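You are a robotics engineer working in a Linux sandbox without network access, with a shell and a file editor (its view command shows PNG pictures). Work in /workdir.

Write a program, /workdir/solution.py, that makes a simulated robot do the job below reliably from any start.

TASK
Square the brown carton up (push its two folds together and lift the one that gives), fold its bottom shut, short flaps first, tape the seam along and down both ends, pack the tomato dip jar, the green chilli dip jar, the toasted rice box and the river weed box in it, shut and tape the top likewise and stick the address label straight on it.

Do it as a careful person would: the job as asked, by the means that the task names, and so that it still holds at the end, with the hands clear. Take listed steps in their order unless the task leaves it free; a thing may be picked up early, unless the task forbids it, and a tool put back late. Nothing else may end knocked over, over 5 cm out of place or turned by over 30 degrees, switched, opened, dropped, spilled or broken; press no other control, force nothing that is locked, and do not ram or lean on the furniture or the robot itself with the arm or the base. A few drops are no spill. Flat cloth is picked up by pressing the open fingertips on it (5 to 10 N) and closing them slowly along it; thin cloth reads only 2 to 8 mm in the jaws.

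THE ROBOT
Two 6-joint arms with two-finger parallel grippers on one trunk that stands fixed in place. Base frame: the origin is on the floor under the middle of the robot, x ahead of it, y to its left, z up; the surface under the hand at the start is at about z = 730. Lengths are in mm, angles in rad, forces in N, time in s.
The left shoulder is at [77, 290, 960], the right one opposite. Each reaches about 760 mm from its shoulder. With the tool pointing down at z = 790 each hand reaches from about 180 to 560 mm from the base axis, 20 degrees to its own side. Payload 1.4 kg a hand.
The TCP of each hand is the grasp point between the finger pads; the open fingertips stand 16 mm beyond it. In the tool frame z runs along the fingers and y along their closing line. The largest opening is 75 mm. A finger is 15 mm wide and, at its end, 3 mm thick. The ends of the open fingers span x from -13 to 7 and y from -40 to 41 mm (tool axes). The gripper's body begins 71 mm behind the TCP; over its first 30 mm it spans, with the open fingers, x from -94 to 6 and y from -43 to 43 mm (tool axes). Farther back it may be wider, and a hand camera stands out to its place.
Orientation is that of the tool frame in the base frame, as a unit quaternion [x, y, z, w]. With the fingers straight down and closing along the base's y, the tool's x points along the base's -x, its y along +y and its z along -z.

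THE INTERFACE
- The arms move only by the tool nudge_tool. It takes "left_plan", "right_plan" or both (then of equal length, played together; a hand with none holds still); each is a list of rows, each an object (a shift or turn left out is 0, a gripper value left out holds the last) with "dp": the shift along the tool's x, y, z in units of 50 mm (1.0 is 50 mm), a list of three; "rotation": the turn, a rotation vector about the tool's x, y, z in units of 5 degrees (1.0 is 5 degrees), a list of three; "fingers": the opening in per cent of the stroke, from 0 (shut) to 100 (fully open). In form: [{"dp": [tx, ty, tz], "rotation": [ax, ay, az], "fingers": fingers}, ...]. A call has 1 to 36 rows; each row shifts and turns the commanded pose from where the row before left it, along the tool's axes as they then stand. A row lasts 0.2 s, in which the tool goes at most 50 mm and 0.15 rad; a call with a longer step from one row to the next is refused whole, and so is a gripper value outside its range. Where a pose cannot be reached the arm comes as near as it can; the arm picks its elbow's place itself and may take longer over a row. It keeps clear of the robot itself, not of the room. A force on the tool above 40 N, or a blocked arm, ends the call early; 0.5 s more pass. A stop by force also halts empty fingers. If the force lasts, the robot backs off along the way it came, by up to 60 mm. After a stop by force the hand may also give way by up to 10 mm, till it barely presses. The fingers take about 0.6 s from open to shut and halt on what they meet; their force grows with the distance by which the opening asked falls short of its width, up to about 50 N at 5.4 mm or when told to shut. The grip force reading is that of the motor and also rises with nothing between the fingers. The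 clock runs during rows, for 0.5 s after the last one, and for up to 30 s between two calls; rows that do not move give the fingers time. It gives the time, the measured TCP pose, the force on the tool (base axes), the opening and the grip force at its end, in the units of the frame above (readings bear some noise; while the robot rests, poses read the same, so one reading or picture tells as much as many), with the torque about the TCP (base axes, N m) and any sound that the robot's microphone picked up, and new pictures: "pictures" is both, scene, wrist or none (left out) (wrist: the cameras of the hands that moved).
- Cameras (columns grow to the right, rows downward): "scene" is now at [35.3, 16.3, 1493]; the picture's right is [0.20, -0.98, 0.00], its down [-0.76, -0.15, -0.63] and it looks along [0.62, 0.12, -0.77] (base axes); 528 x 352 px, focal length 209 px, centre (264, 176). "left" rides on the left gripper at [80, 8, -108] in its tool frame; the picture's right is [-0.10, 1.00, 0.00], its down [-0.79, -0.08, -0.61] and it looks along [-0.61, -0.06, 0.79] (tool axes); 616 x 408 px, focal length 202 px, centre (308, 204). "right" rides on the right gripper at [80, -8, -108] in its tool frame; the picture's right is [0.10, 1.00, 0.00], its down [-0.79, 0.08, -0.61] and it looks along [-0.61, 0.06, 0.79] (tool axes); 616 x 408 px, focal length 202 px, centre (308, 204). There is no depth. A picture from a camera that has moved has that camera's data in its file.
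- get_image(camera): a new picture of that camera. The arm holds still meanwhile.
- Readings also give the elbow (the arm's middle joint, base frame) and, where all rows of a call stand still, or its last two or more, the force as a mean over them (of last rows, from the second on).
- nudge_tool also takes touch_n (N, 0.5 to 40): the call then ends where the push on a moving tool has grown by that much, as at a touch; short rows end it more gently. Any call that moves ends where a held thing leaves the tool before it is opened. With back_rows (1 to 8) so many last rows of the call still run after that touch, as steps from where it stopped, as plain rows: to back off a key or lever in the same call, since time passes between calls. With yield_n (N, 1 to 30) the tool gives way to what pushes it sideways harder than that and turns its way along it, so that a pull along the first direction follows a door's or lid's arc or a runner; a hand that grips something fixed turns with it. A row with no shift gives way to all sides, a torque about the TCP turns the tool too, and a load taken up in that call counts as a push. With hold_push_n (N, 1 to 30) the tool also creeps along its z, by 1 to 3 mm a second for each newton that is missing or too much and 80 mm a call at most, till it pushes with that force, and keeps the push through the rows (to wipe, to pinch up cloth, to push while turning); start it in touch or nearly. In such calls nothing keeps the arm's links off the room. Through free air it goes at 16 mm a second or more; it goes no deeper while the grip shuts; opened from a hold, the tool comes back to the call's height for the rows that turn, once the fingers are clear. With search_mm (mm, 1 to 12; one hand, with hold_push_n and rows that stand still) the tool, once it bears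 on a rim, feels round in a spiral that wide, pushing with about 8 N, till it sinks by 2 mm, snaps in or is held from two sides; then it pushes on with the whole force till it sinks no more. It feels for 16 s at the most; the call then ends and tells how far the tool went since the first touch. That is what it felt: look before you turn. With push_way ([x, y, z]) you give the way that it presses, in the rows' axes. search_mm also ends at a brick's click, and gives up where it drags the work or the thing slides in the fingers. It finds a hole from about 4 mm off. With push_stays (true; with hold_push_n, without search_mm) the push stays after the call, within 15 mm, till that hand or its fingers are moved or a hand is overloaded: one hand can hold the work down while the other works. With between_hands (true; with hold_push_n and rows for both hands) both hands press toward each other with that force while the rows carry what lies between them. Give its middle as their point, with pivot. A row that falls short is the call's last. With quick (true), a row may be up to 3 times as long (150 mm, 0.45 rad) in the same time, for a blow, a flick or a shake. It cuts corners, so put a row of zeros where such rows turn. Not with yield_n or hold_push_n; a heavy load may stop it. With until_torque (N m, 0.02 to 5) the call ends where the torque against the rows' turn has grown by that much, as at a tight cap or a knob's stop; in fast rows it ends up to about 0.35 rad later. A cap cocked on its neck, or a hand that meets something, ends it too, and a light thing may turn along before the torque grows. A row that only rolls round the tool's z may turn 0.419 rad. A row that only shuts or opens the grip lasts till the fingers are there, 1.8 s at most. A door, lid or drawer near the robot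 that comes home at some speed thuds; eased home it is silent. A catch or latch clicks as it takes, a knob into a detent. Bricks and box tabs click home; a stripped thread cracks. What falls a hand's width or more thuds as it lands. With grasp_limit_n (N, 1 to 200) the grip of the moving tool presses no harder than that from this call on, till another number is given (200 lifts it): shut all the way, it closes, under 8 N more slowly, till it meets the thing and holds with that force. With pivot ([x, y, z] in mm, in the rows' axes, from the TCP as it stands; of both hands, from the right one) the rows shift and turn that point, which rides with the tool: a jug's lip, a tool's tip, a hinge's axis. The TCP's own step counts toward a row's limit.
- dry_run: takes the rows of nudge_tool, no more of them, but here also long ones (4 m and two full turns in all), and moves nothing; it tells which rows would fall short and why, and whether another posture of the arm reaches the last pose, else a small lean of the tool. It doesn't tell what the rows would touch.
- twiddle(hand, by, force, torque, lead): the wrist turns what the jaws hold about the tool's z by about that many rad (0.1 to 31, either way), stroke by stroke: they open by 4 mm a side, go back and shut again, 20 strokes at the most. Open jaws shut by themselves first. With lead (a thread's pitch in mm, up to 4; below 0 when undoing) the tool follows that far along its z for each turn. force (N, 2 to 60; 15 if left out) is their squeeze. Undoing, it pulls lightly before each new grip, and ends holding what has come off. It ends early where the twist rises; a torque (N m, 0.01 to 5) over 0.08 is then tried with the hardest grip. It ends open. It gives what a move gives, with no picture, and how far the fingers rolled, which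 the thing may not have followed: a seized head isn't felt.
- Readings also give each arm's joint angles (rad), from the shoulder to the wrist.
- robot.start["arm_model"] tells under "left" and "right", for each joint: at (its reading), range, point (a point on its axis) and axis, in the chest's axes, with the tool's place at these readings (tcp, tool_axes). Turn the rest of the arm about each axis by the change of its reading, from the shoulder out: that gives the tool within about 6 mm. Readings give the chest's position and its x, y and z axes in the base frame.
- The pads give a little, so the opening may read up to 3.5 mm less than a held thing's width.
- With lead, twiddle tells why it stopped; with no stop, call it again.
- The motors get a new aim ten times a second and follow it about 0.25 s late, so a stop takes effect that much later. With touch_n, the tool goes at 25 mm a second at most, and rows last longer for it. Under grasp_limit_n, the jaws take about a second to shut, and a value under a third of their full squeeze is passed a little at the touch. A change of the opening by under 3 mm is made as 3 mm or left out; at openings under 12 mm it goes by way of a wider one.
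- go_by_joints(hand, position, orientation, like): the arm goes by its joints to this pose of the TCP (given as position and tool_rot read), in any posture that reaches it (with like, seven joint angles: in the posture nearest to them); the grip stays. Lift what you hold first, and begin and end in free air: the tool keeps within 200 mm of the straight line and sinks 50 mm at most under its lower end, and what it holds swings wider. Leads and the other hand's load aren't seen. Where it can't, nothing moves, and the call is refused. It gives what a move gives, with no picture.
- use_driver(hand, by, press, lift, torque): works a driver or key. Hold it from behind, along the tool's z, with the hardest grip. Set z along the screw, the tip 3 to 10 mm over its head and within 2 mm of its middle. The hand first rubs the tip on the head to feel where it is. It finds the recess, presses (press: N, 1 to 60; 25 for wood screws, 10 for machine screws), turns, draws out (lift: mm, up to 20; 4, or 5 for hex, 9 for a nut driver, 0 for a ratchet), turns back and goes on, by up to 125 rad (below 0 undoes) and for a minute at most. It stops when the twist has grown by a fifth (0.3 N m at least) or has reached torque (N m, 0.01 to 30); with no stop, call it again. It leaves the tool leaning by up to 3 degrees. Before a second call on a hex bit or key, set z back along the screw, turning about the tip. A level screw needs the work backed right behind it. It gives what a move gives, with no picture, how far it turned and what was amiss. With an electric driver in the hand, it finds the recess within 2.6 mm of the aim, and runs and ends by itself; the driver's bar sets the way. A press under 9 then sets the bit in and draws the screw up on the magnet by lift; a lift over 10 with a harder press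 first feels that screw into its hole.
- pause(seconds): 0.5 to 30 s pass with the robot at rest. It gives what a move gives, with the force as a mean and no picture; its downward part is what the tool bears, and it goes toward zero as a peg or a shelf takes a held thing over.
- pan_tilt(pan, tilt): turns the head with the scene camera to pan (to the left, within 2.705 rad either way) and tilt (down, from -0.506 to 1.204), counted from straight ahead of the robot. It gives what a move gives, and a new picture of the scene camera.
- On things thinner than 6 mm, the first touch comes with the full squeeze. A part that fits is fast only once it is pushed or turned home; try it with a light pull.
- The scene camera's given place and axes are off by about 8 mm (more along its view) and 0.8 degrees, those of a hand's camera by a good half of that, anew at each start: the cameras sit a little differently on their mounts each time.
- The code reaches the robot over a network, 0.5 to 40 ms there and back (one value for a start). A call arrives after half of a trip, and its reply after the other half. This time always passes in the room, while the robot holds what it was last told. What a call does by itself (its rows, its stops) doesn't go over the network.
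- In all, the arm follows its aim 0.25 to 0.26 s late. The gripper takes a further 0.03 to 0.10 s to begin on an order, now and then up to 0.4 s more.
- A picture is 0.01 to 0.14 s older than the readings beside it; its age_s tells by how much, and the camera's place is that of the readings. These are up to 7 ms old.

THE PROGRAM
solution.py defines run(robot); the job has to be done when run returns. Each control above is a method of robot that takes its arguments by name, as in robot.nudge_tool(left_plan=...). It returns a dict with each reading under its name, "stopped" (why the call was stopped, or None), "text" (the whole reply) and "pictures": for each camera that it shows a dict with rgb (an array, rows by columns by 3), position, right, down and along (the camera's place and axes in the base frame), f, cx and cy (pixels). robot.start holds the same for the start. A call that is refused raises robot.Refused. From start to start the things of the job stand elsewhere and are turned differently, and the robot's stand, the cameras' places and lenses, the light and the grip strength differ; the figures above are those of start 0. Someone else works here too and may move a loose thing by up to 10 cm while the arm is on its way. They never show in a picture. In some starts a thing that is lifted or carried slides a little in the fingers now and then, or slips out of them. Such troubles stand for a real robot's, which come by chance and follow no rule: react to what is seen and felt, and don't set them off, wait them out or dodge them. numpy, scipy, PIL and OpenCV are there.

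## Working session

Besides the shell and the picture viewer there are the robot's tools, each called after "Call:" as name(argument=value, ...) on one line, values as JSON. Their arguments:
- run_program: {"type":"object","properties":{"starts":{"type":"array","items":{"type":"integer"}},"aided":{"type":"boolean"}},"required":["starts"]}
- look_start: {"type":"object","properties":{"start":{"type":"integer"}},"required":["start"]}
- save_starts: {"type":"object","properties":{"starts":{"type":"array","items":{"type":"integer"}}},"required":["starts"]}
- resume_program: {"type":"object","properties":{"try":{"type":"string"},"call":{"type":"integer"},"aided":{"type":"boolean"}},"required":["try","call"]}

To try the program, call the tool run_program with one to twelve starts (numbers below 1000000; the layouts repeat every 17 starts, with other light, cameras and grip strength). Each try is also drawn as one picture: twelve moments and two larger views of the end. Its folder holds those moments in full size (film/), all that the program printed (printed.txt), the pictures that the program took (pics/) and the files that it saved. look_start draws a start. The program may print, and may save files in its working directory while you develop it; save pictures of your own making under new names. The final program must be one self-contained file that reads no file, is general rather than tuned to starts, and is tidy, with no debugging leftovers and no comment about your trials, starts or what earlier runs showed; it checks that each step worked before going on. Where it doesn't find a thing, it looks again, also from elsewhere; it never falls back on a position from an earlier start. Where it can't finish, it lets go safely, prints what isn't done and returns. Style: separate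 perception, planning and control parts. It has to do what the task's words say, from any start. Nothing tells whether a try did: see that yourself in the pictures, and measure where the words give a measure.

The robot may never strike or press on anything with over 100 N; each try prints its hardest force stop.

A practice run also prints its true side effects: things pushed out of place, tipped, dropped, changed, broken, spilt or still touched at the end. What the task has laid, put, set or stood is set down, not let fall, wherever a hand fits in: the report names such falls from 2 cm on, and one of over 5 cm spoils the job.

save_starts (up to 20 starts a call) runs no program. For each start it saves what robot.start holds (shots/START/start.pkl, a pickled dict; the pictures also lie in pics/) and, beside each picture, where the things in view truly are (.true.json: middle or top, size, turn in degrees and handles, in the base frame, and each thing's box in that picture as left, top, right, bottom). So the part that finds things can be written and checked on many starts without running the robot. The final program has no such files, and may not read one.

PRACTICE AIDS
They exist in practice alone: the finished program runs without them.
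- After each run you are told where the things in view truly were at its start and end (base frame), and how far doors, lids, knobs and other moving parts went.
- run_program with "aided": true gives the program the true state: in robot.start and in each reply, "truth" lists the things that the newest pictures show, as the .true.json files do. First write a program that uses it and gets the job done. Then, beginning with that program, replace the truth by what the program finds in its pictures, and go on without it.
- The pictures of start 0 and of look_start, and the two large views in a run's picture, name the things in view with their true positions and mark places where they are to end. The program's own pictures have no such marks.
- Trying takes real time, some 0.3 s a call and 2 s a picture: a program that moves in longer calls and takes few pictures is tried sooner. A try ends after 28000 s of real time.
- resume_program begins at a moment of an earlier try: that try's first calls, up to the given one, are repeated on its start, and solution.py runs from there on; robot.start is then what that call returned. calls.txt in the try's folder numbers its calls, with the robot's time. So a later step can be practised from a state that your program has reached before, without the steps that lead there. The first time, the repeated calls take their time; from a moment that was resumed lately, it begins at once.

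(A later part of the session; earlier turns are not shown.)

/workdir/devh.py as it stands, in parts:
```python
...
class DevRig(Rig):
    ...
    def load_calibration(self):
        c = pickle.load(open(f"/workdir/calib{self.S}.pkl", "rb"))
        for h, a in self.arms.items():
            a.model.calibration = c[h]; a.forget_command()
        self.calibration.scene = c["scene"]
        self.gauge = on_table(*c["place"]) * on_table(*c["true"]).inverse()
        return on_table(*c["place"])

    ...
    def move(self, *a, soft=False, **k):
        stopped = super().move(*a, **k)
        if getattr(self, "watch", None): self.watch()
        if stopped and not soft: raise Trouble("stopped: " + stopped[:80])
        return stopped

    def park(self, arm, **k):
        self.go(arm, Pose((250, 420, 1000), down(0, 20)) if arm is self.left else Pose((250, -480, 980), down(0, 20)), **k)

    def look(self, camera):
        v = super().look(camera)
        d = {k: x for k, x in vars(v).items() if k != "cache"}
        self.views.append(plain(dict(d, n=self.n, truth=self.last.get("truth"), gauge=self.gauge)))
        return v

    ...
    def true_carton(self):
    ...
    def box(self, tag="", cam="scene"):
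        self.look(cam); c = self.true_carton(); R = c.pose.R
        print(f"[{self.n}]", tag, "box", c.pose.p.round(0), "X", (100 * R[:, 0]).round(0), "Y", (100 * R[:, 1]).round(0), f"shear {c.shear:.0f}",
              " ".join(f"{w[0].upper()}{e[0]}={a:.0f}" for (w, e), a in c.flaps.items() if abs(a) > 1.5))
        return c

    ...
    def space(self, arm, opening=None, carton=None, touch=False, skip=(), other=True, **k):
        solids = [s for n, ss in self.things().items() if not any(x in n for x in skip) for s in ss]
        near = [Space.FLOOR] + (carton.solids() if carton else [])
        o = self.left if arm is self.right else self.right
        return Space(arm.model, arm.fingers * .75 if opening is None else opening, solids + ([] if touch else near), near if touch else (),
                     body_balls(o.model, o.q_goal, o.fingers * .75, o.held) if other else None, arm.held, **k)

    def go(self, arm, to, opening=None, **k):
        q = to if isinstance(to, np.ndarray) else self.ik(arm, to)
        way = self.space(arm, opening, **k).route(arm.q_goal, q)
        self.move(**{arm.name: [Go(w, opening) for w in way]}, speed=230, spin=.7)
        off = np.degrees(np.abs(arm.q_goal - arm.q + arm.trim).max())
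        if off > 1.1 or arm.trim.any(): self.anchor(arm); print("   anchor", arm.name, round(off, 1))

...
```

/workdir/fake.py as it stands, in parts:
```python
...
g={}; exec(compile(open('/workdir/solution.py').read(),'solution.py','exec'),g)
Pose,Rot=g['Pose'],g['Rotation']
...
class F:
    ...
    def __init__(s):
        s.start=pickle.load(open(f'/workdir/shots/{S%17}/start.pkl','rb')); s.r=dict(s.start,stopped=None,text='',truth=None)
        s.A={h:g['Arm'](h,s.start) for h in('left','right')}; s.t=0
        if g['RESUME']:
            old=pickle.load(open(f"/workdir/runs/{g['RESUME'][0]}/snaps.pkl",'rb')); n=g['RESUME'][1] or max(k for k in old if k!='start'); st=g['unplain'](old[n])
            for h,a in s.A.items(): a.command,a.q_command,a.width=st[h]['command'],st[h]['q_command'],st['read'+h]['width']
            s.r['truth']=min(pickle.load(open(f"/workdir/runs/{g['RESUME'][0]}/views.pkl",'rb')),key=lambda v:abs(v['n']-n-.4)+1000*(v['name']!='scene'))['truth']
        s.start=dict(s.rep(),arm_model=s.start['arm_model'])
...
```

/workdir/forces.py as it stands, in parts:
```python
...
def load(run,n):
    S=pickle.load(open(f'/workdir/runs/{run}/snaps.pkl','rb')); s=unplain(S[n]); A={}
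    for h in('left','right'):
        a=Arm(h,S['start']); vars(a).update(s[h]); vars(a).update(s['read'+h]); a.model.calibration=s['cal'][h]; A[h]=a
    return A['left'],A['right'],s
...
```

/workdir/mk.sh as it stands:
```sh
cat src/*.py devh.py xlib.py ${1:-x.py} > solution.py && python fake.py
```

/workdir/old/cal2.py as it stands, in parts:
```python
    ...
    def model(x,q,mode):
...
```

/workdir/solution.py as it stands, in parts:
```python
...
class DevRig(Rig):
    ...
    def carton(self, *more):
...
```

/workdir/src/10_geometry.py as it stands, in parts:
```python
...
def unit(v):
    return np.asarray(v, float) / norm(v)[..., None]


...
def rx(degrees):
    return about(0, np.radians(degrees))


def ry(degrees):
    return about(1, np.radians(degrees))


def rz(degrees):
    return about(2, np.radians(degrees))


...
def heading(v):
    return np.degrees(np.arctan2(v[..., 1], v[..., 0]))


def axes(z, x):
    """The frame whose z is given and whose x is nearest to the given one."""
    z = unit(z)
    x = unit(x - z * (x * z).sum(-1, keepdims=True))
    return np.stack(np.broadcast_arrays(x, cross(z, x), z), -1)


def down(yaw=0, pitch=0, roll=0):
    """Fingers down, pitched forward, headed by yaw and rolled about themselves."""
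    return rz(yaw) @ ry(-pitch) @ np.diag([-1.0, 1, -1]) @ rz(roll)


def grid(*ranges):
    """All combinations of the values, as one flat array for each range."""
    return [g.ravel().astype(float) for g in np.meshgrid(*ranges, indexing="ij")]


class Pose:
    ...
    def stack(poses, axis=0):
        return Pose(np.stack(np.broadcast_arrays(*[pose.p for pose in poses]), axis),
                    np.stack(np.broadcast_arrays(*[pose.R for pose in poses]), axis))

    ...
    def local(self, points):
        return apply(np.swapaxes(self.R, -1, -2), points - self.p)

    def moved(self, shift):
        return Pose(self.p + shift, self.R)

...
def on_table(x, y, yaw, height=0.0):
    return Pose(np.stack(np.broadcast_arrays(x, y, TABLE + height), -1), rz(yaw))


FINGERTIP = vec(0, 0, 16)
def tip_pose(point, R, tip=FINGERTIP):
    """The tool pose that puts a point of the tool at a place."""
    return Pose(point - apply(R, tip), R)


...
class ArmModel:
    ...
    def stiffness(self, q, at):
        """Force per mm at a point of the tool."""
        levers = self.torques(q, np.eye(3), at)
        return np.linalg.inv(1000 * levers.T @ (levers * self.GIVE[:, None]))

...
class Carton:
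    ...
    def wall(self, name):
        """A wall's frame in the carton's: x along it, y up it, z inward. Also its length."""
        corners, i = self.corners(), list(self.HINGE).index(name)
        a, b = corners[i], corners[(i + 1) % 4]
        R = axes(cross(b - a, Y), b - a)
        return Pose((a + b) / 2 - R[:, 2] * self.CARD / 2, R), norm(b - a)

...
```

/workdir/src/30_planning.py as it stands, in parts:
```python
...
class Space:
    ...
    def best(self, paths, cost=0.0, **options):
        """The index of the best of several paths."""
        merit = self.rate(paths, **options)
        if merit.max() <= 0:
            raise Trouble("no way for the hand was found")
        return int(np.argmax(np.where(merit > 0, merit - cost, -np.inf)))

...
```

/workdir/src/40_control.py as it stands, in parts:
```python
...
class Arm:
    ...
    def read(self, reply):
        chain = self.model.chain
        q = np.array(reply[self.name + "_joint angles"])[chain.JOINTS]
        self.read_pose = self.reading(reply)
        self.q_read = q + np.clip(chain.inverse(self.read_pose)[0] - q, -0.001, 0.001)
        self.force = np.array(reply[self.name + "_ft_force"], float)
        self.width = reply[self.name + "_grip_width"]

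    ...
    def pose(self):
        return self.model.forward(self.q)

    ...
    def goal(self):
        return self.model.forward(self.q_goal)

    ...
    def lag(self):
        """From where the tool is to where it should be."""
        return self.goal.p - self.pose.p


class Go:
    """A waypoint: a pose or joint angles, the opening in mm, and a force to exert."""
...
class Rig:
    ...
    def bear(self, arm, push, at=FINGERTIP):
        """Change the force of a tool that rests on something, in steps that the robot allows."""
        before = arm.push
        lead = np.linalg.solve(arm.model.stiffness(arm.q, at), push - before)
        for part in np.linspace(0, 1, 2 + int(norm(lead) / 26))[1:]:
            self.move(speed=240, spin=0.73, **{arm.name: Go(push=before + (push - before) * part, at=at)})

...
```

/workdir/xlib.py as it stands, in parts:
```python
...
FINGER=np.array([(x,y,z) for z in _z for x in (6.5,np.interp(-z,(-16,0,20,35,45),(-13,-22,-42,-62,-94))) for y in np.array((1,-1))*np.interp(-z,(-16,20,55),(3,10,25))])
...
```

Call:
resume_program(try="062_start5", call=501, aided=true)

```text
start 5: the program ran to its end; ended at 557 s after 23 calls; force stops 0; side effects: carton right is still touched; carton back bottom is still touched; carton right bottom is still touched; picture: runs/066_start5/film.png
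truly, at the start (base frame, mm): brown carton middle [442.0, -131.0, 732.0], turned -83.0 degrees; tomato dip jar middle [474.0, 133.0, 763.0], turned -75.0 degrees; brown carton inside top [400.0, -136.0, 808.0], turned -83.0 degrees; green chilli dip jar middle [381.0, 132.0, 763.0], turned -157.0 degrees; toasted rice box middle [627.0, 25.0, 750.0], turned 73.0 degrees; river weed box middle [582.0, 121.0, 747.0], turned -123.0 degrees; address label middle [736.0, 132.0, 805.0], turned -97.0 degrees; brown carton left bottom flap middle [356.0, -112.0, 738.0], turned to 0.0 degrees (shut 90.0, open 0.0); brown carton front bottom flap middle [356.0, -142.0, 732.0], turned to 0.0 degrees (shut 90.0, open 0.0); brown carton left wall middle [438.0, -101.0, 738.0], turned to 2.0 degrees (shut 90.0, open 0.0); brown carton back bottom flap middle [376.0, -291.0, 741.0], turned to 0.0 degrees (shut 90.0, open 0.0); black die middle [516.0, 440.0, 742.0], turned -90.0 degrees; brass die middle [516.0, 360.0, 742.0], turned -90.0 degrees; brown carton back wall middle [461.0, -280.0, 741.0], turned to 178.0 degrees (shut 90.0, open 0.0); brown carton left top flap middle [520.0, -91.0, 738.0], turned to 0.0 degrees (shut 90.0, open 0.0); brown carton front top flap middle [528.0, -120.0, 732.0], turned to 0.0 degrees (shut 90.0, open 0.0)
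truly, at the end (base frame, mm): brown carton middle [386.0, -159.0, 850.0], turned -74.0 degrees; tomato dip jar middle [474.0, 133.0, 763.0], turned -75.0 degrees; brown carton inside top [458.0, -138.0, 894.0], turned -74.0 degrees; green chilli dip jar middle [381.0, 132.0, 763.0], turned -157.0 degrees; toasted rice box middle [627.0, 25.0, 750.0], turned 73.0 degrees; river weed box middle [582.0, 121.0, 747.0], turned -123.0 degrees; address label middle [462.0, -139.0, 903.0], turned -162.0 degrees; brown carton left bottom flap middle [439.0, -73.0, 896.0], turned to 89.7 degrees (shut 90.0, open 0.0); brown carton right bottom flap middle [478.0, -205.0, 896.0], turned to 89.7 degrees (shut 90.0, open 0.0); brown carton right wall middle [489.0, -241.0, 852.0], turned to 89.2 degrees (shut 90.0, open 0.0); brown carton left wall middle [431.0, -36.0, 852.0], turned to 89.2 degrees (shut 90.0, open 0.0); brown carton back bottom flap middle [496.0, -129.0, 901.0], turned to 89.4 degrees (shut 90.0, open 0.0); brown carton front bottom flap middle [421.0, -149.0, 900.0], turned to 89.3 degrees (shut 90.0, open 0.0); brown carton back wall middle [534.0, -118.0, 854.0], turned to 90.8 degrees (shut 90.0, open 0.0); brown carton right top flap middle [491.0, -240.0, 769.0], turned to 0.6 degrees (shut 90.0, open 0.0); brown carton left top flap middle [433.0, -36.0, 770.0], turned to 0.5 degrees (shut 90.0, open 0.0)
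truly, parts that move: brown carton left bottom flap turns from 90 (shut) to 0 (open) degrees: 0 at the start, 0 to 89.7 on the way, 89.7 at the end; brown carton front bottom flap turns from 90 (shut) to 0 (open) degrees: 0 at the start, 0 to 89.4 on the way, 89.3 at the end; brown carton left wall turns from 90 (shut) to 0 (open) degrees: 2 at the start, 2 to 89.2 on the way, 89.2 at the end; brown carton back bottom flap turns from 90 (shut) to 0 (open) degrees: 0 at the start, 0 to 89.5 on the way, 89.4 at the end; brown carton back wall turns from 90 (shut) to 0 (open) degrees: 178 at the start, 90.8 to 178 on the way, 90.8 at the end; brown carton left top flap turns from 90 (shut) to 0 (open) degrees: 0 at the start, 0 to 0.5 on the way, 0.5 at the end; brown carton front top flap turns from 90 (shut) to 0 (open) degrees: 0 at the start, -26.9 to 0 on the way, -26.9 at the end; brown carton right wall turns from 90 (shut) to 0 (open) degrees: 89.2 at the start, 89.2 to 89.2 on the way, 89.2 at the end
[502]  box [ 449. -154.  852.] X [ 26. -97.   0.] Y [   3.    1. -100.] shear 89 Fb=89 Ft=-27 Rb=90 Bb=90 Lb=90
[504] pinch [ 449. -154.  852.] X [ 26. -97.   0.] Y [   3.    1. -100.] [-108.   12.  -50.] [113.  13. -51.] [-1.  3. -3.] [-0. -1. -4.]
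[506] (2, 12) [ 449. -154.  852.] X [ 26. -96.  -0.] Y [   3.    1. -100.] [-108.    2.  -50.] [112.   3. -51.] [ 1.  4. -1.] [ 1. -1. -2.]
[508] (8, 25) [ 449. -154.  852.] X [ 27. -96.   0.] Y [   3.    1. -100.] [-108.   -8.  -43.] [111.  -9. -45.] [1. 4. 1.] [ 1. -1. -1.]
[510] (25, 42) [ 449. -154.  852.] X [ 27. -96.  -0.] Y [   3.    1. -100.] [-108.  -28.  -25.] [112. -28. -28.] [ 1.  4. -1.] [ 1. -1. -3.]
[512] (45, 55) [ 454. -148.  852.] X [ 28. -96.   0.] Y [   2.    1. -100.] [-99. -49.  -8.] [109. -43. -15.] [-3.  7. -9.] [ 3. -8. -5.]
[514] (55, 60) [ 454. -140.  852.] X [ 28. -96.  -0.] Y [   2.    1. -100.] [-83. -65.  -1.] [107. -50. -11.] [ -3.  16. -20.] [  8. -17.  -6.]
[516] (65, 62) [ 454. -140.  852.] X [ 28. -96.  -0.] Y [   2.    1. -100.] [-81. -66.   7.] [107. -52.  -0.] [ -2.  17. -19.] [  7. -16.  -7.]
[518] (75, 62) [ 454. -140.  852.] X [ 28. -96.  -0.] Y [   3.    1. -100.] [-81. -66.  17.] [106. -54.  10.] [ -2.  17. -19.] [  8. -18.  -8.]
[520] (85, 58) [ 454. -140.  852.] X [ 28. -96.  -0.] Y [   3.    1. -100.] [-81. -62.  26.] [106. -49.  21.] [ -1.  17. -19.] [  7. -19.  -8.]
[522] (95, 45) [ 454. -140.  852.] X [ 28. -96.  -0.] Y [   3.    1. -100.] [-80. -52.  33.] [106. -49.  34.] [  1.  19. -21.] [  5. -19. -20.]
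[524] (100, 30) [ 455. -140.  852.] X [ 28. -96.  -0.] Y [   3.    1. -100.] [-75. -52.  37.] [106. -49.  42.] [ -0.  23. -36.] [  2. -20. -34.]
calls 524
```

```bash
cd /workdir && cat > x.py <<'E'
RESUME=None
def main(b):
    L,R=b.left,b.right
    C=b.load_calibration(); b.park(L); c=b.box()
    for name,xy,Rm in (('left wall',(-20,0),down(20,20)),('left wall 45',(-20,0),down(20,45)),('left flap',(-20,-80),down(20,20)),('back wall',(120,0),down(10,20)),('back wall y',(120,0),down(10,10)@rx(35)),('back flap',(120,-80),down(10,20))):
        c=b.true_carton(); C=Pose(c.wall('front')[0].p).placed if 0 else on_table(*c.pose((0,0,-75))[:2],heading(c.pose.R[:,0]))
        at=C((*xy,10)); F4=FINGER[:4]; tip=F4[np.argmin((F4@Rm.T)[:,2])]; P=tip_pose(at,Rm,tip); w=-C.R[:,1]
        b.go(R,P.moved(25*Z),0,carton=c); b.move(right=P,speed=60); b.bear(R,-8*Z,tip); o=f'{name} {tip}'
        for d in (45,-30,0):
            p0=c.pose.p; l0=R.pose(tip); b.move(right=P.moved(d*w),speed=50); b.look('scene'); c=b.true_carton()
            o+=f' | tip {(R.pose(tip)-l0)@w:.0f} box {(c.pose.p-p0)@w:.0f} F {R.push+R.model.stiffness(R.q,tip)@(R.goal(tip)-R.pose(tip))}'
        print(o); b.bear(R,0*Z,tip); b.move(right=P.moved(25*Z))
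E
./mk.sh
```

```text
Traceback (most recent call last):
  File "solution.py", line 1195, in run
    try: main(b)
         ~~~~^^^
  File "solution.py", line 1428, in main
    C=b.load_calibration(); b.park(L); c=b.box()
                                         ~~~~~^^
  File "solution.py", line 1153, in box
    self.look(cam); c = self.true_carton(); R = c.pose.R
                        ~~~~~~~~~~~~~~~~^^
  File "solution.py", line 1137, in true_carton
    c = Carton(Pose()); T = {tuple(k.split()[2:4]): t for k, t in self.seen.items() if k.startswith("brown carton") and "inside" not in k}
                                                                  ^^^^^^^^^
AttributeError: 'DevRig' object has no attribute 'seen'
calls 2

calls 2
```

```bash
cd /workdir && python - <<'E'
s=open('fake.py').read()
s=s.replace("        if g['RESUME']:","        import json; j=json.load(open(f'/workdir/shots/{S%17}/pics/000_scene.true.json')); s.r['truth']=j if isinstance(j,list) else j['things']\n        if g['RESUME']:")
open('fake.py','w').write(s)
E
./mk.sh
```

```text
ok
calls 79
```

Call:
run_program(starts=[5], aided=true)

```text
start 5: the program ran to its end; ended at 71 s after 81 calls; force stops 0; side effects: none; picture: runs/067_start5/film.png
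truly, at the start (base frame, mm): brown carton middle [442.0, -131.0, 732.0], turned -83.0 degrees; tomato dip jar middle [474.0, 133.0, 763.0], turned -75.0 degrees; brown carton inside top [400.0, -136.0, 808.0], turned -83.0 degrees; green chilli dip jar middle [381.0, 132.0, 763.0], turned -157.0 degrees; toasted rice box middle [627.0, 25.0, 750.0], turned 73.0 degrees; river weed box middle [582.0, 121.0, 747.0], turned -123.0 degrees; address label middle [736.0, 132.0, 805.0], turned -97.0 degrees; brown carton left bottom flap middle [356.0, -112.0, 738.0], turned to 0.0 degrees (shut 90.0, open 0.0); brown carton front bottom flap middle [356.0, -142.0, 732.0], turned to 0.0 degrees (shut 90.0, open 0.0); brown carton left wall middle [438.0, -101.0, 738.0], turned to 2.0 degrees (shut 90.0, open 0.0); brown carton back bottom flap middle [376.0, -291.0, 741.0], turned to 0.0 degrees (shut 90.0, open 0.0); black die middle [516.0, 440.0, 742.0], turned -90.0 degrees; brass die middle [516.0, 360.0, 742.0], turned -90.0 degrees; brown carton back wall middle [461.0, -280.0, 741.0], turned to 178.0 degrees (shut 90.0, open 0.0); brown carton left top flap middle [520.0, -91.0, 738.0], turned to 0.0 degrees (shut 90.0, open 0.0); brown carton front top flap middle [528.0, -120.0, 732.0], turned to 0.0 degrees (shut 90.0, open 0.0)
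truly, at the end (base frame, mm): brown carton middle [412.0, -119.0, 732.0], turned -61.0 degrees; tomato dip jar middle [474.0, 133.0, 763.0], turned -75.0 degrees; brown carton inside top [376.0, -140.0, 808.0], turned -61.0 degrees; green chilli dip jar middle [381.0, 132.0, 763.0], turned -157.0 degrees; toasted rice box middle [627.0, 25.0, 750.0], turned 73.0 degrees; river weed box middle [582.0, 121.0, 747.0], turned -123.0 degrees; address label middle [736.0, 132.0, 805.0], turned -97.0 degrees; brown carton back bottom flap middle [410.0, -292.0, 741.0], turned to 0.5 degrees (shut 90.0, open 0.0); brown carton back wall middle [486.0, -250.0, 741.0], turned to 178.0 degrees (shut 90.0, open 0.0); brown carton front bottom flap middle [337.0, -162.0, 732.0], turned to 0.1 degrees (shut 90.0, open 0.0); brown carton left bottom flap middle [326.0, -133.0, 738.0], turned to 0.3 degrees (shut 90.0, open 0.0); brown carton back top flap middle [561.0, -208.0, 741.0], turned to 0.1 degrees (shut 90.0, open 0.0); brown carton left wall middle [397.0, -93.0, 738.0], turned to 2.0 degrees (shut 90.0, open 0.0); brown carton front top flap middle [488.0, -77.0, 732.0], turned to 0.0 degrees (shut 90.0, open 0.0); brown carton left top flap middle [469.0, -53.0, 738.0], turned to 0.0 degrees (shut 90.0, open 0.0); red tape gun middle [566.0, -437.0, 759.0], turned -1.0 degrees
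truly, parts that move: brown carton left bottom flap turns from 90 (shut) to 0 (open) degrees: 0 at the start, 0 to 0.5 on the way, 0.3 at the end; brown carton front bottom flap turns from 90 (shut) to 0 (open) degrees: 0 at the start, -0.1 to 0.1 on the way, 0.1 at the end; brown carton left wall turns from 90 (shut) to 0 (open) degrees: 2 at the start, 2 to 2 on the way, 2 at the end; brown carton back bottom flap turns from 90 (shut) to 0 (open) degrees: 0 at the start, 0 to 0.5 on the way, 0.5 at the end; brown carton back wall turns from 90 (shut) to 0 (open) degrees: 178 at the start, 178 to 178 on the way, 178 at the end; brown carton left top flap turns from 90 (shut) to 0 (open) degrees: 0 at the start, 0 to 0 on the way, 0 at the end; brown carton front top flap turns from 90 (shut) to 0 (open) degrees: 0 at the start, 0 to 0 on the way, 0 at the end; brown carton back top flap turns from 90 (shut) to 0 (open) degrees: 0 at the start, 0 to 0.1 on the way, 0.1 at the end
[2]  box [ 437. -133.  809.] X [ 13. -99.   0.] Y [99. 13.  0.] shear 2 
left wall [ 6.5  3.  16. ] | tip 32 box 29 F [-2.4 -0.6 -4.9] | tip -17 box -20 F [  5.3   0.9 -12.4] | tip -2 box -0 F [  1.9   0.3 -10.1]
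left wall 45 [ 6.5  3.  16. ] | tip 27 box 22 F [-13.5  -5.4   9.5] | tip -45 box -45 F [  6.5   2.2 -16. ] | tip 13 box 13 F [-2.9 -1.3 -4.8]
left flap [ 6.5  3.  16. ] | tip 60 box 76 F [-0.2 -0.3  1.1] | tip -23 box 25 F [5.4 1.3 1.2] | tip -2 box -19 F [ 2.3  0.7 -1.7]
back wall [ 6.5  3.  16. ] | tip 28 box 18 F [-2.8 -1.7 -4.4] | tip -2 box -6 F [  4.9   3.8 -12.3] | tip -3 box 0 F [  2.4   1.6 -11.1]
back wall y [ 6.5  3.  16. ] | tip 8 box 7 F [-4.2 -2.  -5.9] | tip -4 box -6 F [ 3.4  1.8 -8. ] | tip -3 box 0 F [-0.  -0.4 -8.3]
back flap [ 6.5  3.  16. ] | tip 33 box 19 F [-1.9 -1.5 -5. ] | tip -14 box -15 F [  4.6   3.5 -13.6] | tip -2 box 0 F [  2.2   1.2 -12. ]
calls 81
```

```bash
cd /workdir && cat > x.py <<'E'
RESUME=('062_start5',490)
def main(b):
    L,R=b.left,b.right
    for want,op in ((-X,0),(Y,0),(Y,30),(X,0)):
        c=b.box(); Xw=c.pose.R[:,0]; away=c.pose.R[:,2]; G={}; n={L:Xw,R:-Xw}
        for arm in (L,R):
            a,s,r=grid((25,35,50),range(-90,91,15),range(0,360,15)); Rr=axes(n[arm],Z)@rz(s)@ry(-a)@rz(r); nl=np.swapaxes(Rr,1,2)@n[arm]
            F4=FINGER[:4]+np.sign(FINGER[:4,1:2])*Y*op/2; tip=F4[np.argmax(nl@F4.T,1)]; P=tip_pose(c.pose((0,0,-20))-108.5*n[arm],Rr,tip)
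            al=unit(nl*(1,1,0))@want; al=np.abs(al) if want is Y else al
            sp=b.space(arm,op,carton=c,touch=True,other=False,skip=('label',)); i=sp.best(Pose.stack([P,P.moved(-25*n[arm])],1),3*(1-al)+np.abs(a-35)/100); G[arm]=P[i],tip[i]; print(arm.name,a[i],s[i],r[i],nl[i]*100,tip[i])
            b.go(arm,P[i].moved(-25*n[arm]),op,carton=c,skip=('label',))
        def go(d,F,gap=0,sp=40): b.move(**{a.name:Go(G[a][0].moved(d*away-gap*n[a]),push=F*n[a],at=G[a][1]) for a in(L,R)},speed=sp)
        go(0,0); go(0,6); o=''
        for d in (20,0):
            p0=c.pose.p; go(d,6); b.look('scene'); c=b.true_carton(); o+=f' box {(c.pose.p-p0)@away:.0f}'
        print(want,op,o,L.force,R.force); go(0,0); go(0,0,25)
E
./mk.sh;  python fake.py 5 v | grep -E "^(left|right)"
```

```text
ok
calls 536
left 25.0 -60.0 180.0 [-42.3  -0.   90.6] [-13.   3.  16.]
right 35.0 -30.0 225.0 [-40.6  40.6  81.9] [-13.   3.  16.]
left 35.0 -30.0 90.0 [  0.  -57.4  81.9] [ 6.5 -3.  16. ]
right 35.0 -60.0 90.0 [  0.  -57.4  81.9] [ 6.5 -3.  16. ]
left 35.0 -30.0 90.0 [  0.  -57.4  81.9] [  6.5 -18.   16. ]
right 35.0 -60.0 90.0 [  0.  -57.4  81.9] [  6.5 -18.   16. ]
left 25.0 -75.0 330.0 [36.6 21.1 90.6] [ 6.5  3.  16. ]
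right 35.0 -60.0 0.0 [57.4 -0.  81.9] [ 6.5  3.  16. ]
```

Call:
resume_program(try="062_start5", call=490, aided=true)

```text
start 5: the program ran to its end; ended at 586 s after 47 calls; force stops 0; side effects: none; picture: runs/068_start5/film.png
truly, at the start (base frame, mm): brown carton middle [442.0, -131.0, 732.0], turned -83.0 degrees; tomato dip jar middle [474.0, 133.0, 763.0], turned -75.0 degrees; brown carton inside top [400.0, -136.0, 808.0], turned -83.0 degrees; green chilli dip jar middle [381.0, 132.0, 763.0], turned -157.0 degrees; toasted rice box middle [627.0, 25.0, 750.0], turned 73.0 degrees; river weed box middle [582.0, 121.0, 747.0], turned -123.0 degrees; address label middle [736.0, 132.0, 805.0], turned -97.0 degrees; brown carton left bottom flap middle [356.0, -112.0, 738.0], turned to 0.0 degrees (shut 90.0, open 0.0); brown carton front bottom flap middle [356.0, -142.0, 732.0], turned to 0.0 degrees (shut 90.0, open 0.0); brown carton left wall middle [438.0, -101.0, 738.0], turned to 2.0 degrees (shut 90.0, open 0.0); brown carton back bottom flap middle [376.0, -291.0, 741.0], turned to 0.0 degrees (shut 90.0, open 0.0); black die middle [516.0, 440.0, 742.0], turned -90.0 degrees; brass die middle [516.0, 360.0, 742.0], turned -90.0 degrees; brown carton back wall middle [461.0, -280.0, 741.0], turned to 178.0 degrees (shut 90.0, open 0.0); brown carton left top flap middle [520.0, -91.0, 738.0], turned to 0.0 degrees (shut 90.0, open 0.0); brown carton front top flap middle [528.0, -120.0, 732.0], turned to 0.0 degrees (shut 90.0, open 0.0)
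truly, at the end (base frame, mm): brown carton middle [384.0, -159.0, 850.0], turned -72.0 degrees; tomato dip jar middle [474.0, 133.0, 763.0], turned -75.0 degrees; brown carton inside top [456.0, -136.0, 894.0], turned -72.0 degrees; green chilli dip jar middle [381.0, 132.0, 763.0], turned -157.0 degrees; toasted rice box middle [627.0, 25.0, 750.0], turned 73.0 degrees; river weed box middle [582.0, 121.0, 747.0], turned -123.0 degrees; address label middle [460.0, -137.0, 903.0], turned -160.0 degrees; brown carton left wall middle [426.0, -35.0, 852.0], turned to 89.2 degrees (shut 90.0, open 0.0); brown carton right wall middle [490.0, -239.0, 852.0], turned to 89.2 degrees (shut 90.0, open 0.0); brown carton left top flap middle [428.0, -35.0, 770.0], turned to 0.5 degrees (shut 90.0, open 0.0); brown carton right bottom flap middle [478.0, -203.0, 896.0], turned to 89.7 degrees (shut 90.0, open 0.0); brown carton left bottom flap middle [435.0, -72.0, 896.0], turned to 89.7 degrees (shut 90.0, open 0.0); brown carton right top flap middle [492.0, -238.0, 770.0], turned to -0.1 degrees (shut 90.0, open 0.0); brown carton front bottom flap middle [419.0, -148.0, 900.0], turned to 89.2 degrees (shut 90.0, open 0.0); brown carton back bottom flap middle [494.0, -126.0, 902.0], turned to 89.4 degrees (shut 90.0, open 0.0); brown carton back wall middle [531.0, -115.0, 854.0], turned to 90.8 degrees (shut 90.0, open 0.0)
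truly, parts that move: brown carton left bottom flap turns from 90 (shut) to 0 (open) degrees: 0 at the start, 0 to 89.7 on the way, 89.7 at the end; brown carton front bottom flap turns from 90 (shut) to 0 (open) degrees: 0 at the start, 0 to 89.4 on the way, 89.2 at the end; brown carton left wall turns from 90 (shut) to 0 (open) degrees: 2 at the start, 2 to 89.2 on the way, 89.2 at the end; brown carton back bottom flap turns from 90 (shut) to 0 (open) degrees: 0 at the start, 0 to 89.5 on the way, 89.4 at the end; brown carton back wall turns from 90 (shut) to 0 (open) degrees: 178 at the start, 90.8 to 178 on the way, 90.8 at the end; brown carton left top flap turns from 90 (shut) to 0 (open) degrees: 0 at the start, 0 to 0.5 on the way, 0.5 at the end; brown carton front top flap turns from 90 (shut) to 0 (open) degrees: 0 at the start, -26.9 to 0 on the way, -26.9 at the end; brown carton right bottom flap turns from 90 (shut) to 0 (open) degrees: 89.7 at the start, 89.7 to 89.7 on the way, 89.7 at the end
[491]  box [ 449. -154.  852.] X [ 26. -96.  -0.] Y [   2.    1. -100.] shear 89 Fb=89 Ft=-27 Rb=90 Bb=90 Lb=90
left 25.0 -60.0 180.0 [-42.3  -0.   90.6] [-13.   3.  16.]
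   anchor left 0.4
right 35.0 -30.0 225.0 [-40.6  40.6  81.9] [-13.   3.  16.]
   anchor right 0.6
[-1. -0. -0.] 0  box 19 box -9 [-0.3  3.4 -0.7] [ 2.3 -5.4  1.6]
[504]  box [ 456. -147.  852.] X [ 32. -95.  -0.] Y [   3.    1. -100.] shear 89 Fb=89 Ft=-27 Rb=90 Bb=90 Lb=90
left 35.0 -30.0 90.0 [ -0.  -57.4  81.9] [-13.  -3.  16.]
right 35.0 -60.0 90.0 [  0.  -57.4  81.9] [ 6.5 -3.  16. ]
   anchor right 1.9
[0. 1. 0.] 0  box 13 box -17 [ 0.6  5.8 -0.6] [ 2.4 -5.5 -1.2]
[516]  box [ 451. -144.  852.] X [ 34. -94.   0.] Y [   3.    1. -100.] shear 89 Fb=89 Ft=-27 Rb=90 Bb=89 Lb=90
left 35.0 -30.0 90.0 [  0.  -57.4  81.9] [  6.5 -18.   16. ]
right 35.0 -60.0 90.0 [  0.  -57.4  81.9] [  6.5 -18.   16. ]
[0. 1. 0.] 30  box 19 box -17 [-1.4  4.8  1.1] [ 2.5 -5.5 -0.3]
[527]  box [ 452. -142.  852.] X [ 32. -95.  -0.] Y [   2.    1. -100.] shear 89 Fb=89 Ft=-27 Rb=90 Bb=89 Lb=90
left 25.0 -75.0 345.0 [40.8 10.9 90.6] [ 6.5  3.  16. ]
right 35.0 -60.0 0.0 [57.4  0.  81.9] [ 6.5  3.  16. ]
[1. 0. 0.] 0  box 19 box -17 [-0.9  5.5  0. ] [ 2.5 -4.7 -0.3]
calls 537
```

```bash
cd /workdir
cat > x.py <<'E'
RESUME=('062_start5',490)
def main(b):
    L,R=b.left,b.right; op=0
    c=b.box(); Xw=c.pose.R[:,0]; away=c.pose.R[:,2]; G={}; n={L:Xw,R:-Xw}; A=c.pose((0,11,-52))
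    for arm in (L,R):
        a,s,r=grid((25,35,45),range(-60,61,15),range(0,360,15)); Rr=axes(n[arm],Z)@rz(s)@ry(-a)@rz(r); nl=np.swapaxes(Rr,1,2)@n[arm]
        F4=FINGER[:4]; tip=F4[np.argmax(nl@F4.T,1)]; P=tip_pose(A-108.5*n[arm],Rr,tip)
        sp=b.space(arm,op,carton=c,touch=True,other=False,skip=('label',)); i=sp.best(Pose.stack([P,P.moved(-25*n[arm]),P.moved(60*away+80*Z)],1),5*np.maximum(0,.05-nl[:,0])+a/100); G[arm]=P[i],tip[i]; print(arm.name,a[i],s[i],r[i],nl[i]*100,tip[i])
        b.go(arm,P[i].moved(-25*n[arm]),op,carton=c,skip=('label',))
    def go(d,h,F,gap=0,sp=50): b.move(**{a.name:Go(G[a][0].moved(d*away+h*Z-gap*n[a]),push=F*n[a],at=G[a][1]) for a in(L,R)},speed=sp)
    def say(t):
        b.look('scene'); c=b.true_carton(); print(f'[{b.n}]',t,c.pose.p.round(0),'X',(100*c.pose.R[:,0]).round(0),'Y',(100*c.pose.R[:,1]).round(0),*[c.pose.local(a.pose(FINGERTIP)).round(0) for a in(L,R)],*[a.lag.round(0) for a in (L,R)])
    go(0,0,0); go(0,0,5.5); say('pinch')
    for d,h in ((8,25),(25,50),(40,70),(50,82),(60,60),(70,35),(70,17)): go(d,h,5.5); say((d,h))
    go(70,17,0); go(70,17,0,25); say('free')
E
./mk.sh
```

```text
ok
calls 515
```

Call:
resume_program(try="062_start5", call=490, aided=true)

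```text
start 5: the program ran to its end; ended at 548 s after 25 calls; force stops 0; side effects: carton is still touched; picture: runs/069_start5/film.png
truly, at the start (base frame, mm): brown carton middle [442.0, -131.0, 732.0], turned -83.0 degrees; tomato dip jar middle [474.0, 133.0, 763.0], turned -75.0 degrees; brown carton inside top [400.0, -136.0, 808.0], turned -83.0 degrees; green chilli dip jar middle [381.0, 132.0, 763.0], turned -157.0 degrees; toasted rice box middle [627.0, 25.0, 750.0], turned 73.0 degrees; river weed box middle [582.0, 121.0, 747.0], turned -123.0 degrees; address label middle [736.0, 132.0, 805.0], turned -97.0 degrees; brown carton left bottom flap middle [356.0, -112.0, 738.0], turned to 0.0 degrees (shut 90.0, open 0.0); brown carton front bottom flap middle [356.0, -142.0, 732.0], turned to 0.0 degrees (shut 90.0, open 0.0); brown carton left wall middle [438.0, -101.0, 738.0], turned to 2.0 degrees (shut 90.0, open 0.0); brown carton back bottom flap middle [376.0, -291.0, 741.0], turned to 0.0 degrees (shut 90.0, open 0.0); black die middle [516.0, 440.0, 742.0], turned -90.0 degrees; brass die middle [516.0, 360.0, 742.0], turned -90.0 degrees; brown carton back wall middle [461.0, -280.0, 741.0], turned to 178.0 degrees (shut 90.0, open 0.0); brown carton left top flap middle [520.0, -91.0, 738.0], turned to 0.0 degrees (shut 90.0, open 0.0); brown carton front top flap middle [528.0, -120.0, 732.0], turned to 0.0 degrees (shut 90.0, open 0.0)
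truly, at the end (base frame, mm): brown carton middle [434.0, -126.0, 906.0], turned -75.0 degrees; tomato dip jar middle [474.0, 133.0, 763.0], turned -75.0 degrees; green chilli dip jar middle [381.0, 132.0, 763.0], turned -157.0 degrees; toasted rice box middle [627.0, 25.0, 750.0], turned 73.0 degrees; river weed box middle [582.0, 121.0, 747.0], turned -123.0 degrees; address label middle [479.0, -132.0, 822.0], turned 67.0 degrees; brown carton right wall middle [456.0, -244.0, 850.0], turned to 89.2 degrees (shut 90.0, open 0.0); brown carton left wall middle [403.0, -40.0, 811.0], turned to 89.2 degrees (shut 90.0, open 0.0); brown carton right bottom flap middle [489.0, -197.0, 838.0], turned to 89.7 degrees (shut 90.0, open 0.0); brown carton left bottom flap middle [455.0, -66.0, 814.0], turned to 89.7 degrees (shut 90.0, open 0.0); brown carton front bottom flap middle [478.0, -122.0, 863.0], turned to 89.3 degrees (shut 90.0, open 0.0); brown carton right top flap middle [376.0, -262.0, 859.0], turned to 0.5 degrees (shut 90.0, open 0.0); brown carton left top flap middle [323.0, -60.0, 820.0], turned to 0.5 degrees (shut 90.0, open 0.0); brown carton front top flap middle [355.0, -141.0, 931.0], turned to -26.5 degrees (shut 90.0, open 0.0); brown carton back bottom flap middle [474.0, -139.0, 788.0], turned to 89.4 degrees (shut 90.0, open 0.0); red tape gun middle [583.0, -437.0, 759.0], turned 48.0 degrees
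truly, parts that move: brown carton left bottom flap turns from 90 (shut) to 0 (open) degrees: 0 at the start, 0 to 89.7 on the way, 89.7 at the end; brown carton front bottom flap turns from 90 (shut) to 0 (open) degrees: 0 at the start, 0 to 89.4 on the way, 89.3 at the end; brown carton left wall turns from 90 (shut) to 0 (open) degrees: 2 at the start, 2 to 89.2 on the way, 89.2 at the end; brown carton back bottom flap turns from 90 (shut) to 0 (open) degrees: 0 at the start, 0 to 89.5 on the way, 89.4 at the end; brown carton back wall turns from 90 (shut) to 0 (open) degrees: 178 at the start, 90.8 to 178 on the way, 90.8 at the end; brown carton left top flap turns from 90 (shut) to 0 (open) degrees: 0 at the start, 0 to 0.5 on the way, 0.5 at the end; brown carton front top flap turns from 90 (shut) to 0 (open) degrees: 0 at the start, -26.9 to 0 on the way, -26.5 at the end; brown carton right bottom flap turns from 90 (shut) to 0 (open) degrees: 89.7 at the start, 89.7 to 89.7 on the way, 89.7 at the end
[491]  box [ 449. -154.  852.] X [ 26. -96.  -0.] Y [   2.    1. -100.] shear 89 Fb=89 Ft=-27 Rb=90 Bb=90 Lb=90
left 25.0 0.0 75.0 [ 10.9 -40.8  90.6] [ 6.5 -3.  16. ]
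   anchor left 0.3
right 35.0 -60.0 0.0 [57.4 -0.  81.9] [ 6.5  3.  16. ]
   anchor right 1.8
[498] pinch [ 448. -153.  852.] X [ 26. -97.   0.] Y [   3.    1. -100.] [-106.   11.  -46.] [112.  18. -50.] [-2.  2. -4.] [ 2. -2.  1.]
[500] (8, 25) [ 459. -151.  863.] X [ 23. -97.   1.] Y [-11.  -4. -99.] [-107.    9.  -50.] [112.  16. -49.] [-1.  2.  2.] [ 4. -1.  5.]
[502] (25, 50) [ 474. -147.  874.] X [ 24. -97.   0.] Y [-36.  -9. -93.] [-107.    9.  -49.] [112.  14. -48.] [-1.  1.  2.] [ 4. -1.  6.]
[504] (40, 70) [ 449. -156.  839.] X [ 24. -97.   5.] Y [-97. -24.  -1.] [-107.    7.  -72.] [112.   8. -54.] [-1.  1.  1.] [ 4. -1.  7.]
[506] (50, 82) [ 420. -162.  808.] X [ 26. -97.   0.] Y [-97. -26.  -0.] [ -99.  -32. -118.] [  99.  -28. -105.] [-1. 11. -7.] [  8. -12.   3.]
[508] (60, 60) [ 420. -162.  808.] X [ 26. -97.   0.] Y [-97. -26.  -0.] [ -99.  -40. -101.] [ 97. -37. -88.] [  1.  11. -11.] [  9. -13.  -2.]
[510] (70, 35) [ 424. -161.  811.] X [ 26. -97.  -0.] Y [-96. -26.   6.] [-98. -42. -79.] [ 96. -41. -82.] [ -0.  12. -15.] [  6. -15. -19.]
[512] (70, 17) [ 426. -160.  812.] X [ 26. -97.   0.] Y [-96. -26.   8.] [-93. -41. -79.] [ 97. -41. -82.] [ -5.  16. -32.] [  2. -15. -36.]
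[515] free [ 424. -144.  831.] X [ 25. -95.  18.] Y [-97. -24.  11.] [-98. -44. -79.] [155. -45.  -2.] [ -9.   7. -29.] [-1. -1. -3.]
calls 515
```

```bash
cd /workdir
cat cal3.py | head -40; for r in runs/01[2-4]*; do echo $r; done; sed -n '/^def main/,$p' $(ls -d runs/013*|head -1)/solution.py | head -50
```

```text
exec(open('src/10_geometry.py').read()+open('src/20_perception.py').read()+open('src/40_control.py').read())
import pickle,time,sys
from cal1 import truepose
np.set_printoptions(precision=2,suppress=True,linewidth=200)
for s in (5,11,13):
    st=pickle.load(open(f'shots/{s}/start.pkl','rb')); log=pickle.load(open(f'runs/012_start{s}/log.pkl','rb'))
    o,R=truepose(log); place=vec(o[0],o[1],heading(R[:,0]))
    res=[]
    for sel in (slice(None),slice(0,None,3),slice(1,None,3)):
        A={h:Arm(h,st) for h in ('left','right')}; C=Calibration({h:a.model for h,a in A.items()}); views=[]
        for r in log[1:][sel]+log[-1:]:
            for h,p in r['pictures'].items():
                v=View(h,p)
                if h!='scene':
                    m=A[h].model; q=m.chain.inverse(Pose(*r['p'+h[0]]),r['q'+h[0]])[0]; v.q=q+m.sag(q); v.opening=0; v.tool=m.forward(q)
                views.append(v)
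        t=time.time(); pl,n=C.fit(views,place+(6,-6,1)); print(s,pl-place,n,round(time.time()-t,1))
        o=[]
        for h,a in A.items():
            c=a.model.calibration
            if sel==slice(None):
                tips=np.array([t for t in [shut_fingertip(v) for v in views if v.name==h] if t is not None])
                print('  ',h,np.degrees(c[:6]),c[6:12],np.degrees(c[12:]),len(tips),tips.std(0),np.median(tips,0)-views[2].project(C.SEEN_TIP,a.model.mount())[0])
            for P in (Pose((430,-60,760),down(0,20)),Pose((430,-100,900),down(0,80,90))):
                q=a.model.chain.inverse(P,a.q_read)[0]; o.append(on_table(*pl).local(a.model.forward(a.model.true_joints(q)).p))
        res.append(o)
        if sel==slice(None): pickle.dump(dict(left=A['left'].model.calibration,right=A['right'].model.calibration,scene=C.scene,place=pl,true=place),open(f'calib{s}.pkl','wb'))
    print('   diff',np.linalg.norm(np.array(res[1:])-res[0],axis=2).ravel())
runs/012_start11
runs/012_start13
runs/012_start5
runs/013_start5
runs/014_start5
def main(b):
    C=b.load_calibration(); L,R=b.left,b.right
    t=35
    RL=C.R@axes(vec(np.sin(np.radians(t)),0,-np.cos(np.radians(t))),Y)
    RR=C.R@axes(vec(-np.sin(np.radians(t)),0,-np.cos(np.radians(t))),Y)
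    tl=lambda x,z: tip_pose(C((x,0,z)),RL); tr=lambda x,z: tip_pose(C((x,0,z)),RR)
    b.move(left=Go(b.ik(L,tl(-120,120)),0),right=Go(b.ik(R,tr(270,120)),0))
    b.move(left=tl(-120,14),right=tr(270,14)); b.settle(L,R); b.state('above',C)
    b.look('left');b.look('right');b.peek()
    for z in (6,0,-6):
        b.move(left=tl(-120,z),right=tr(270,z),speed=30); b.state(f'z{z}',C)
    zl=C.local(L.pose(FINGERTIP))[2]; zr=C.local(R.pose(FINGERTIP))[2]
    b.move(left=tl(-120,zl),right=tr(270,zr+5.5),speed=30); b.settle(R,within=.5); b.state('level',C)
    b.move(left=tl(-100,zl),right=tr(250,zr+5.5),speed=30); b.state('in',C)
    b.look('left');b.look('right');b.peek()
```

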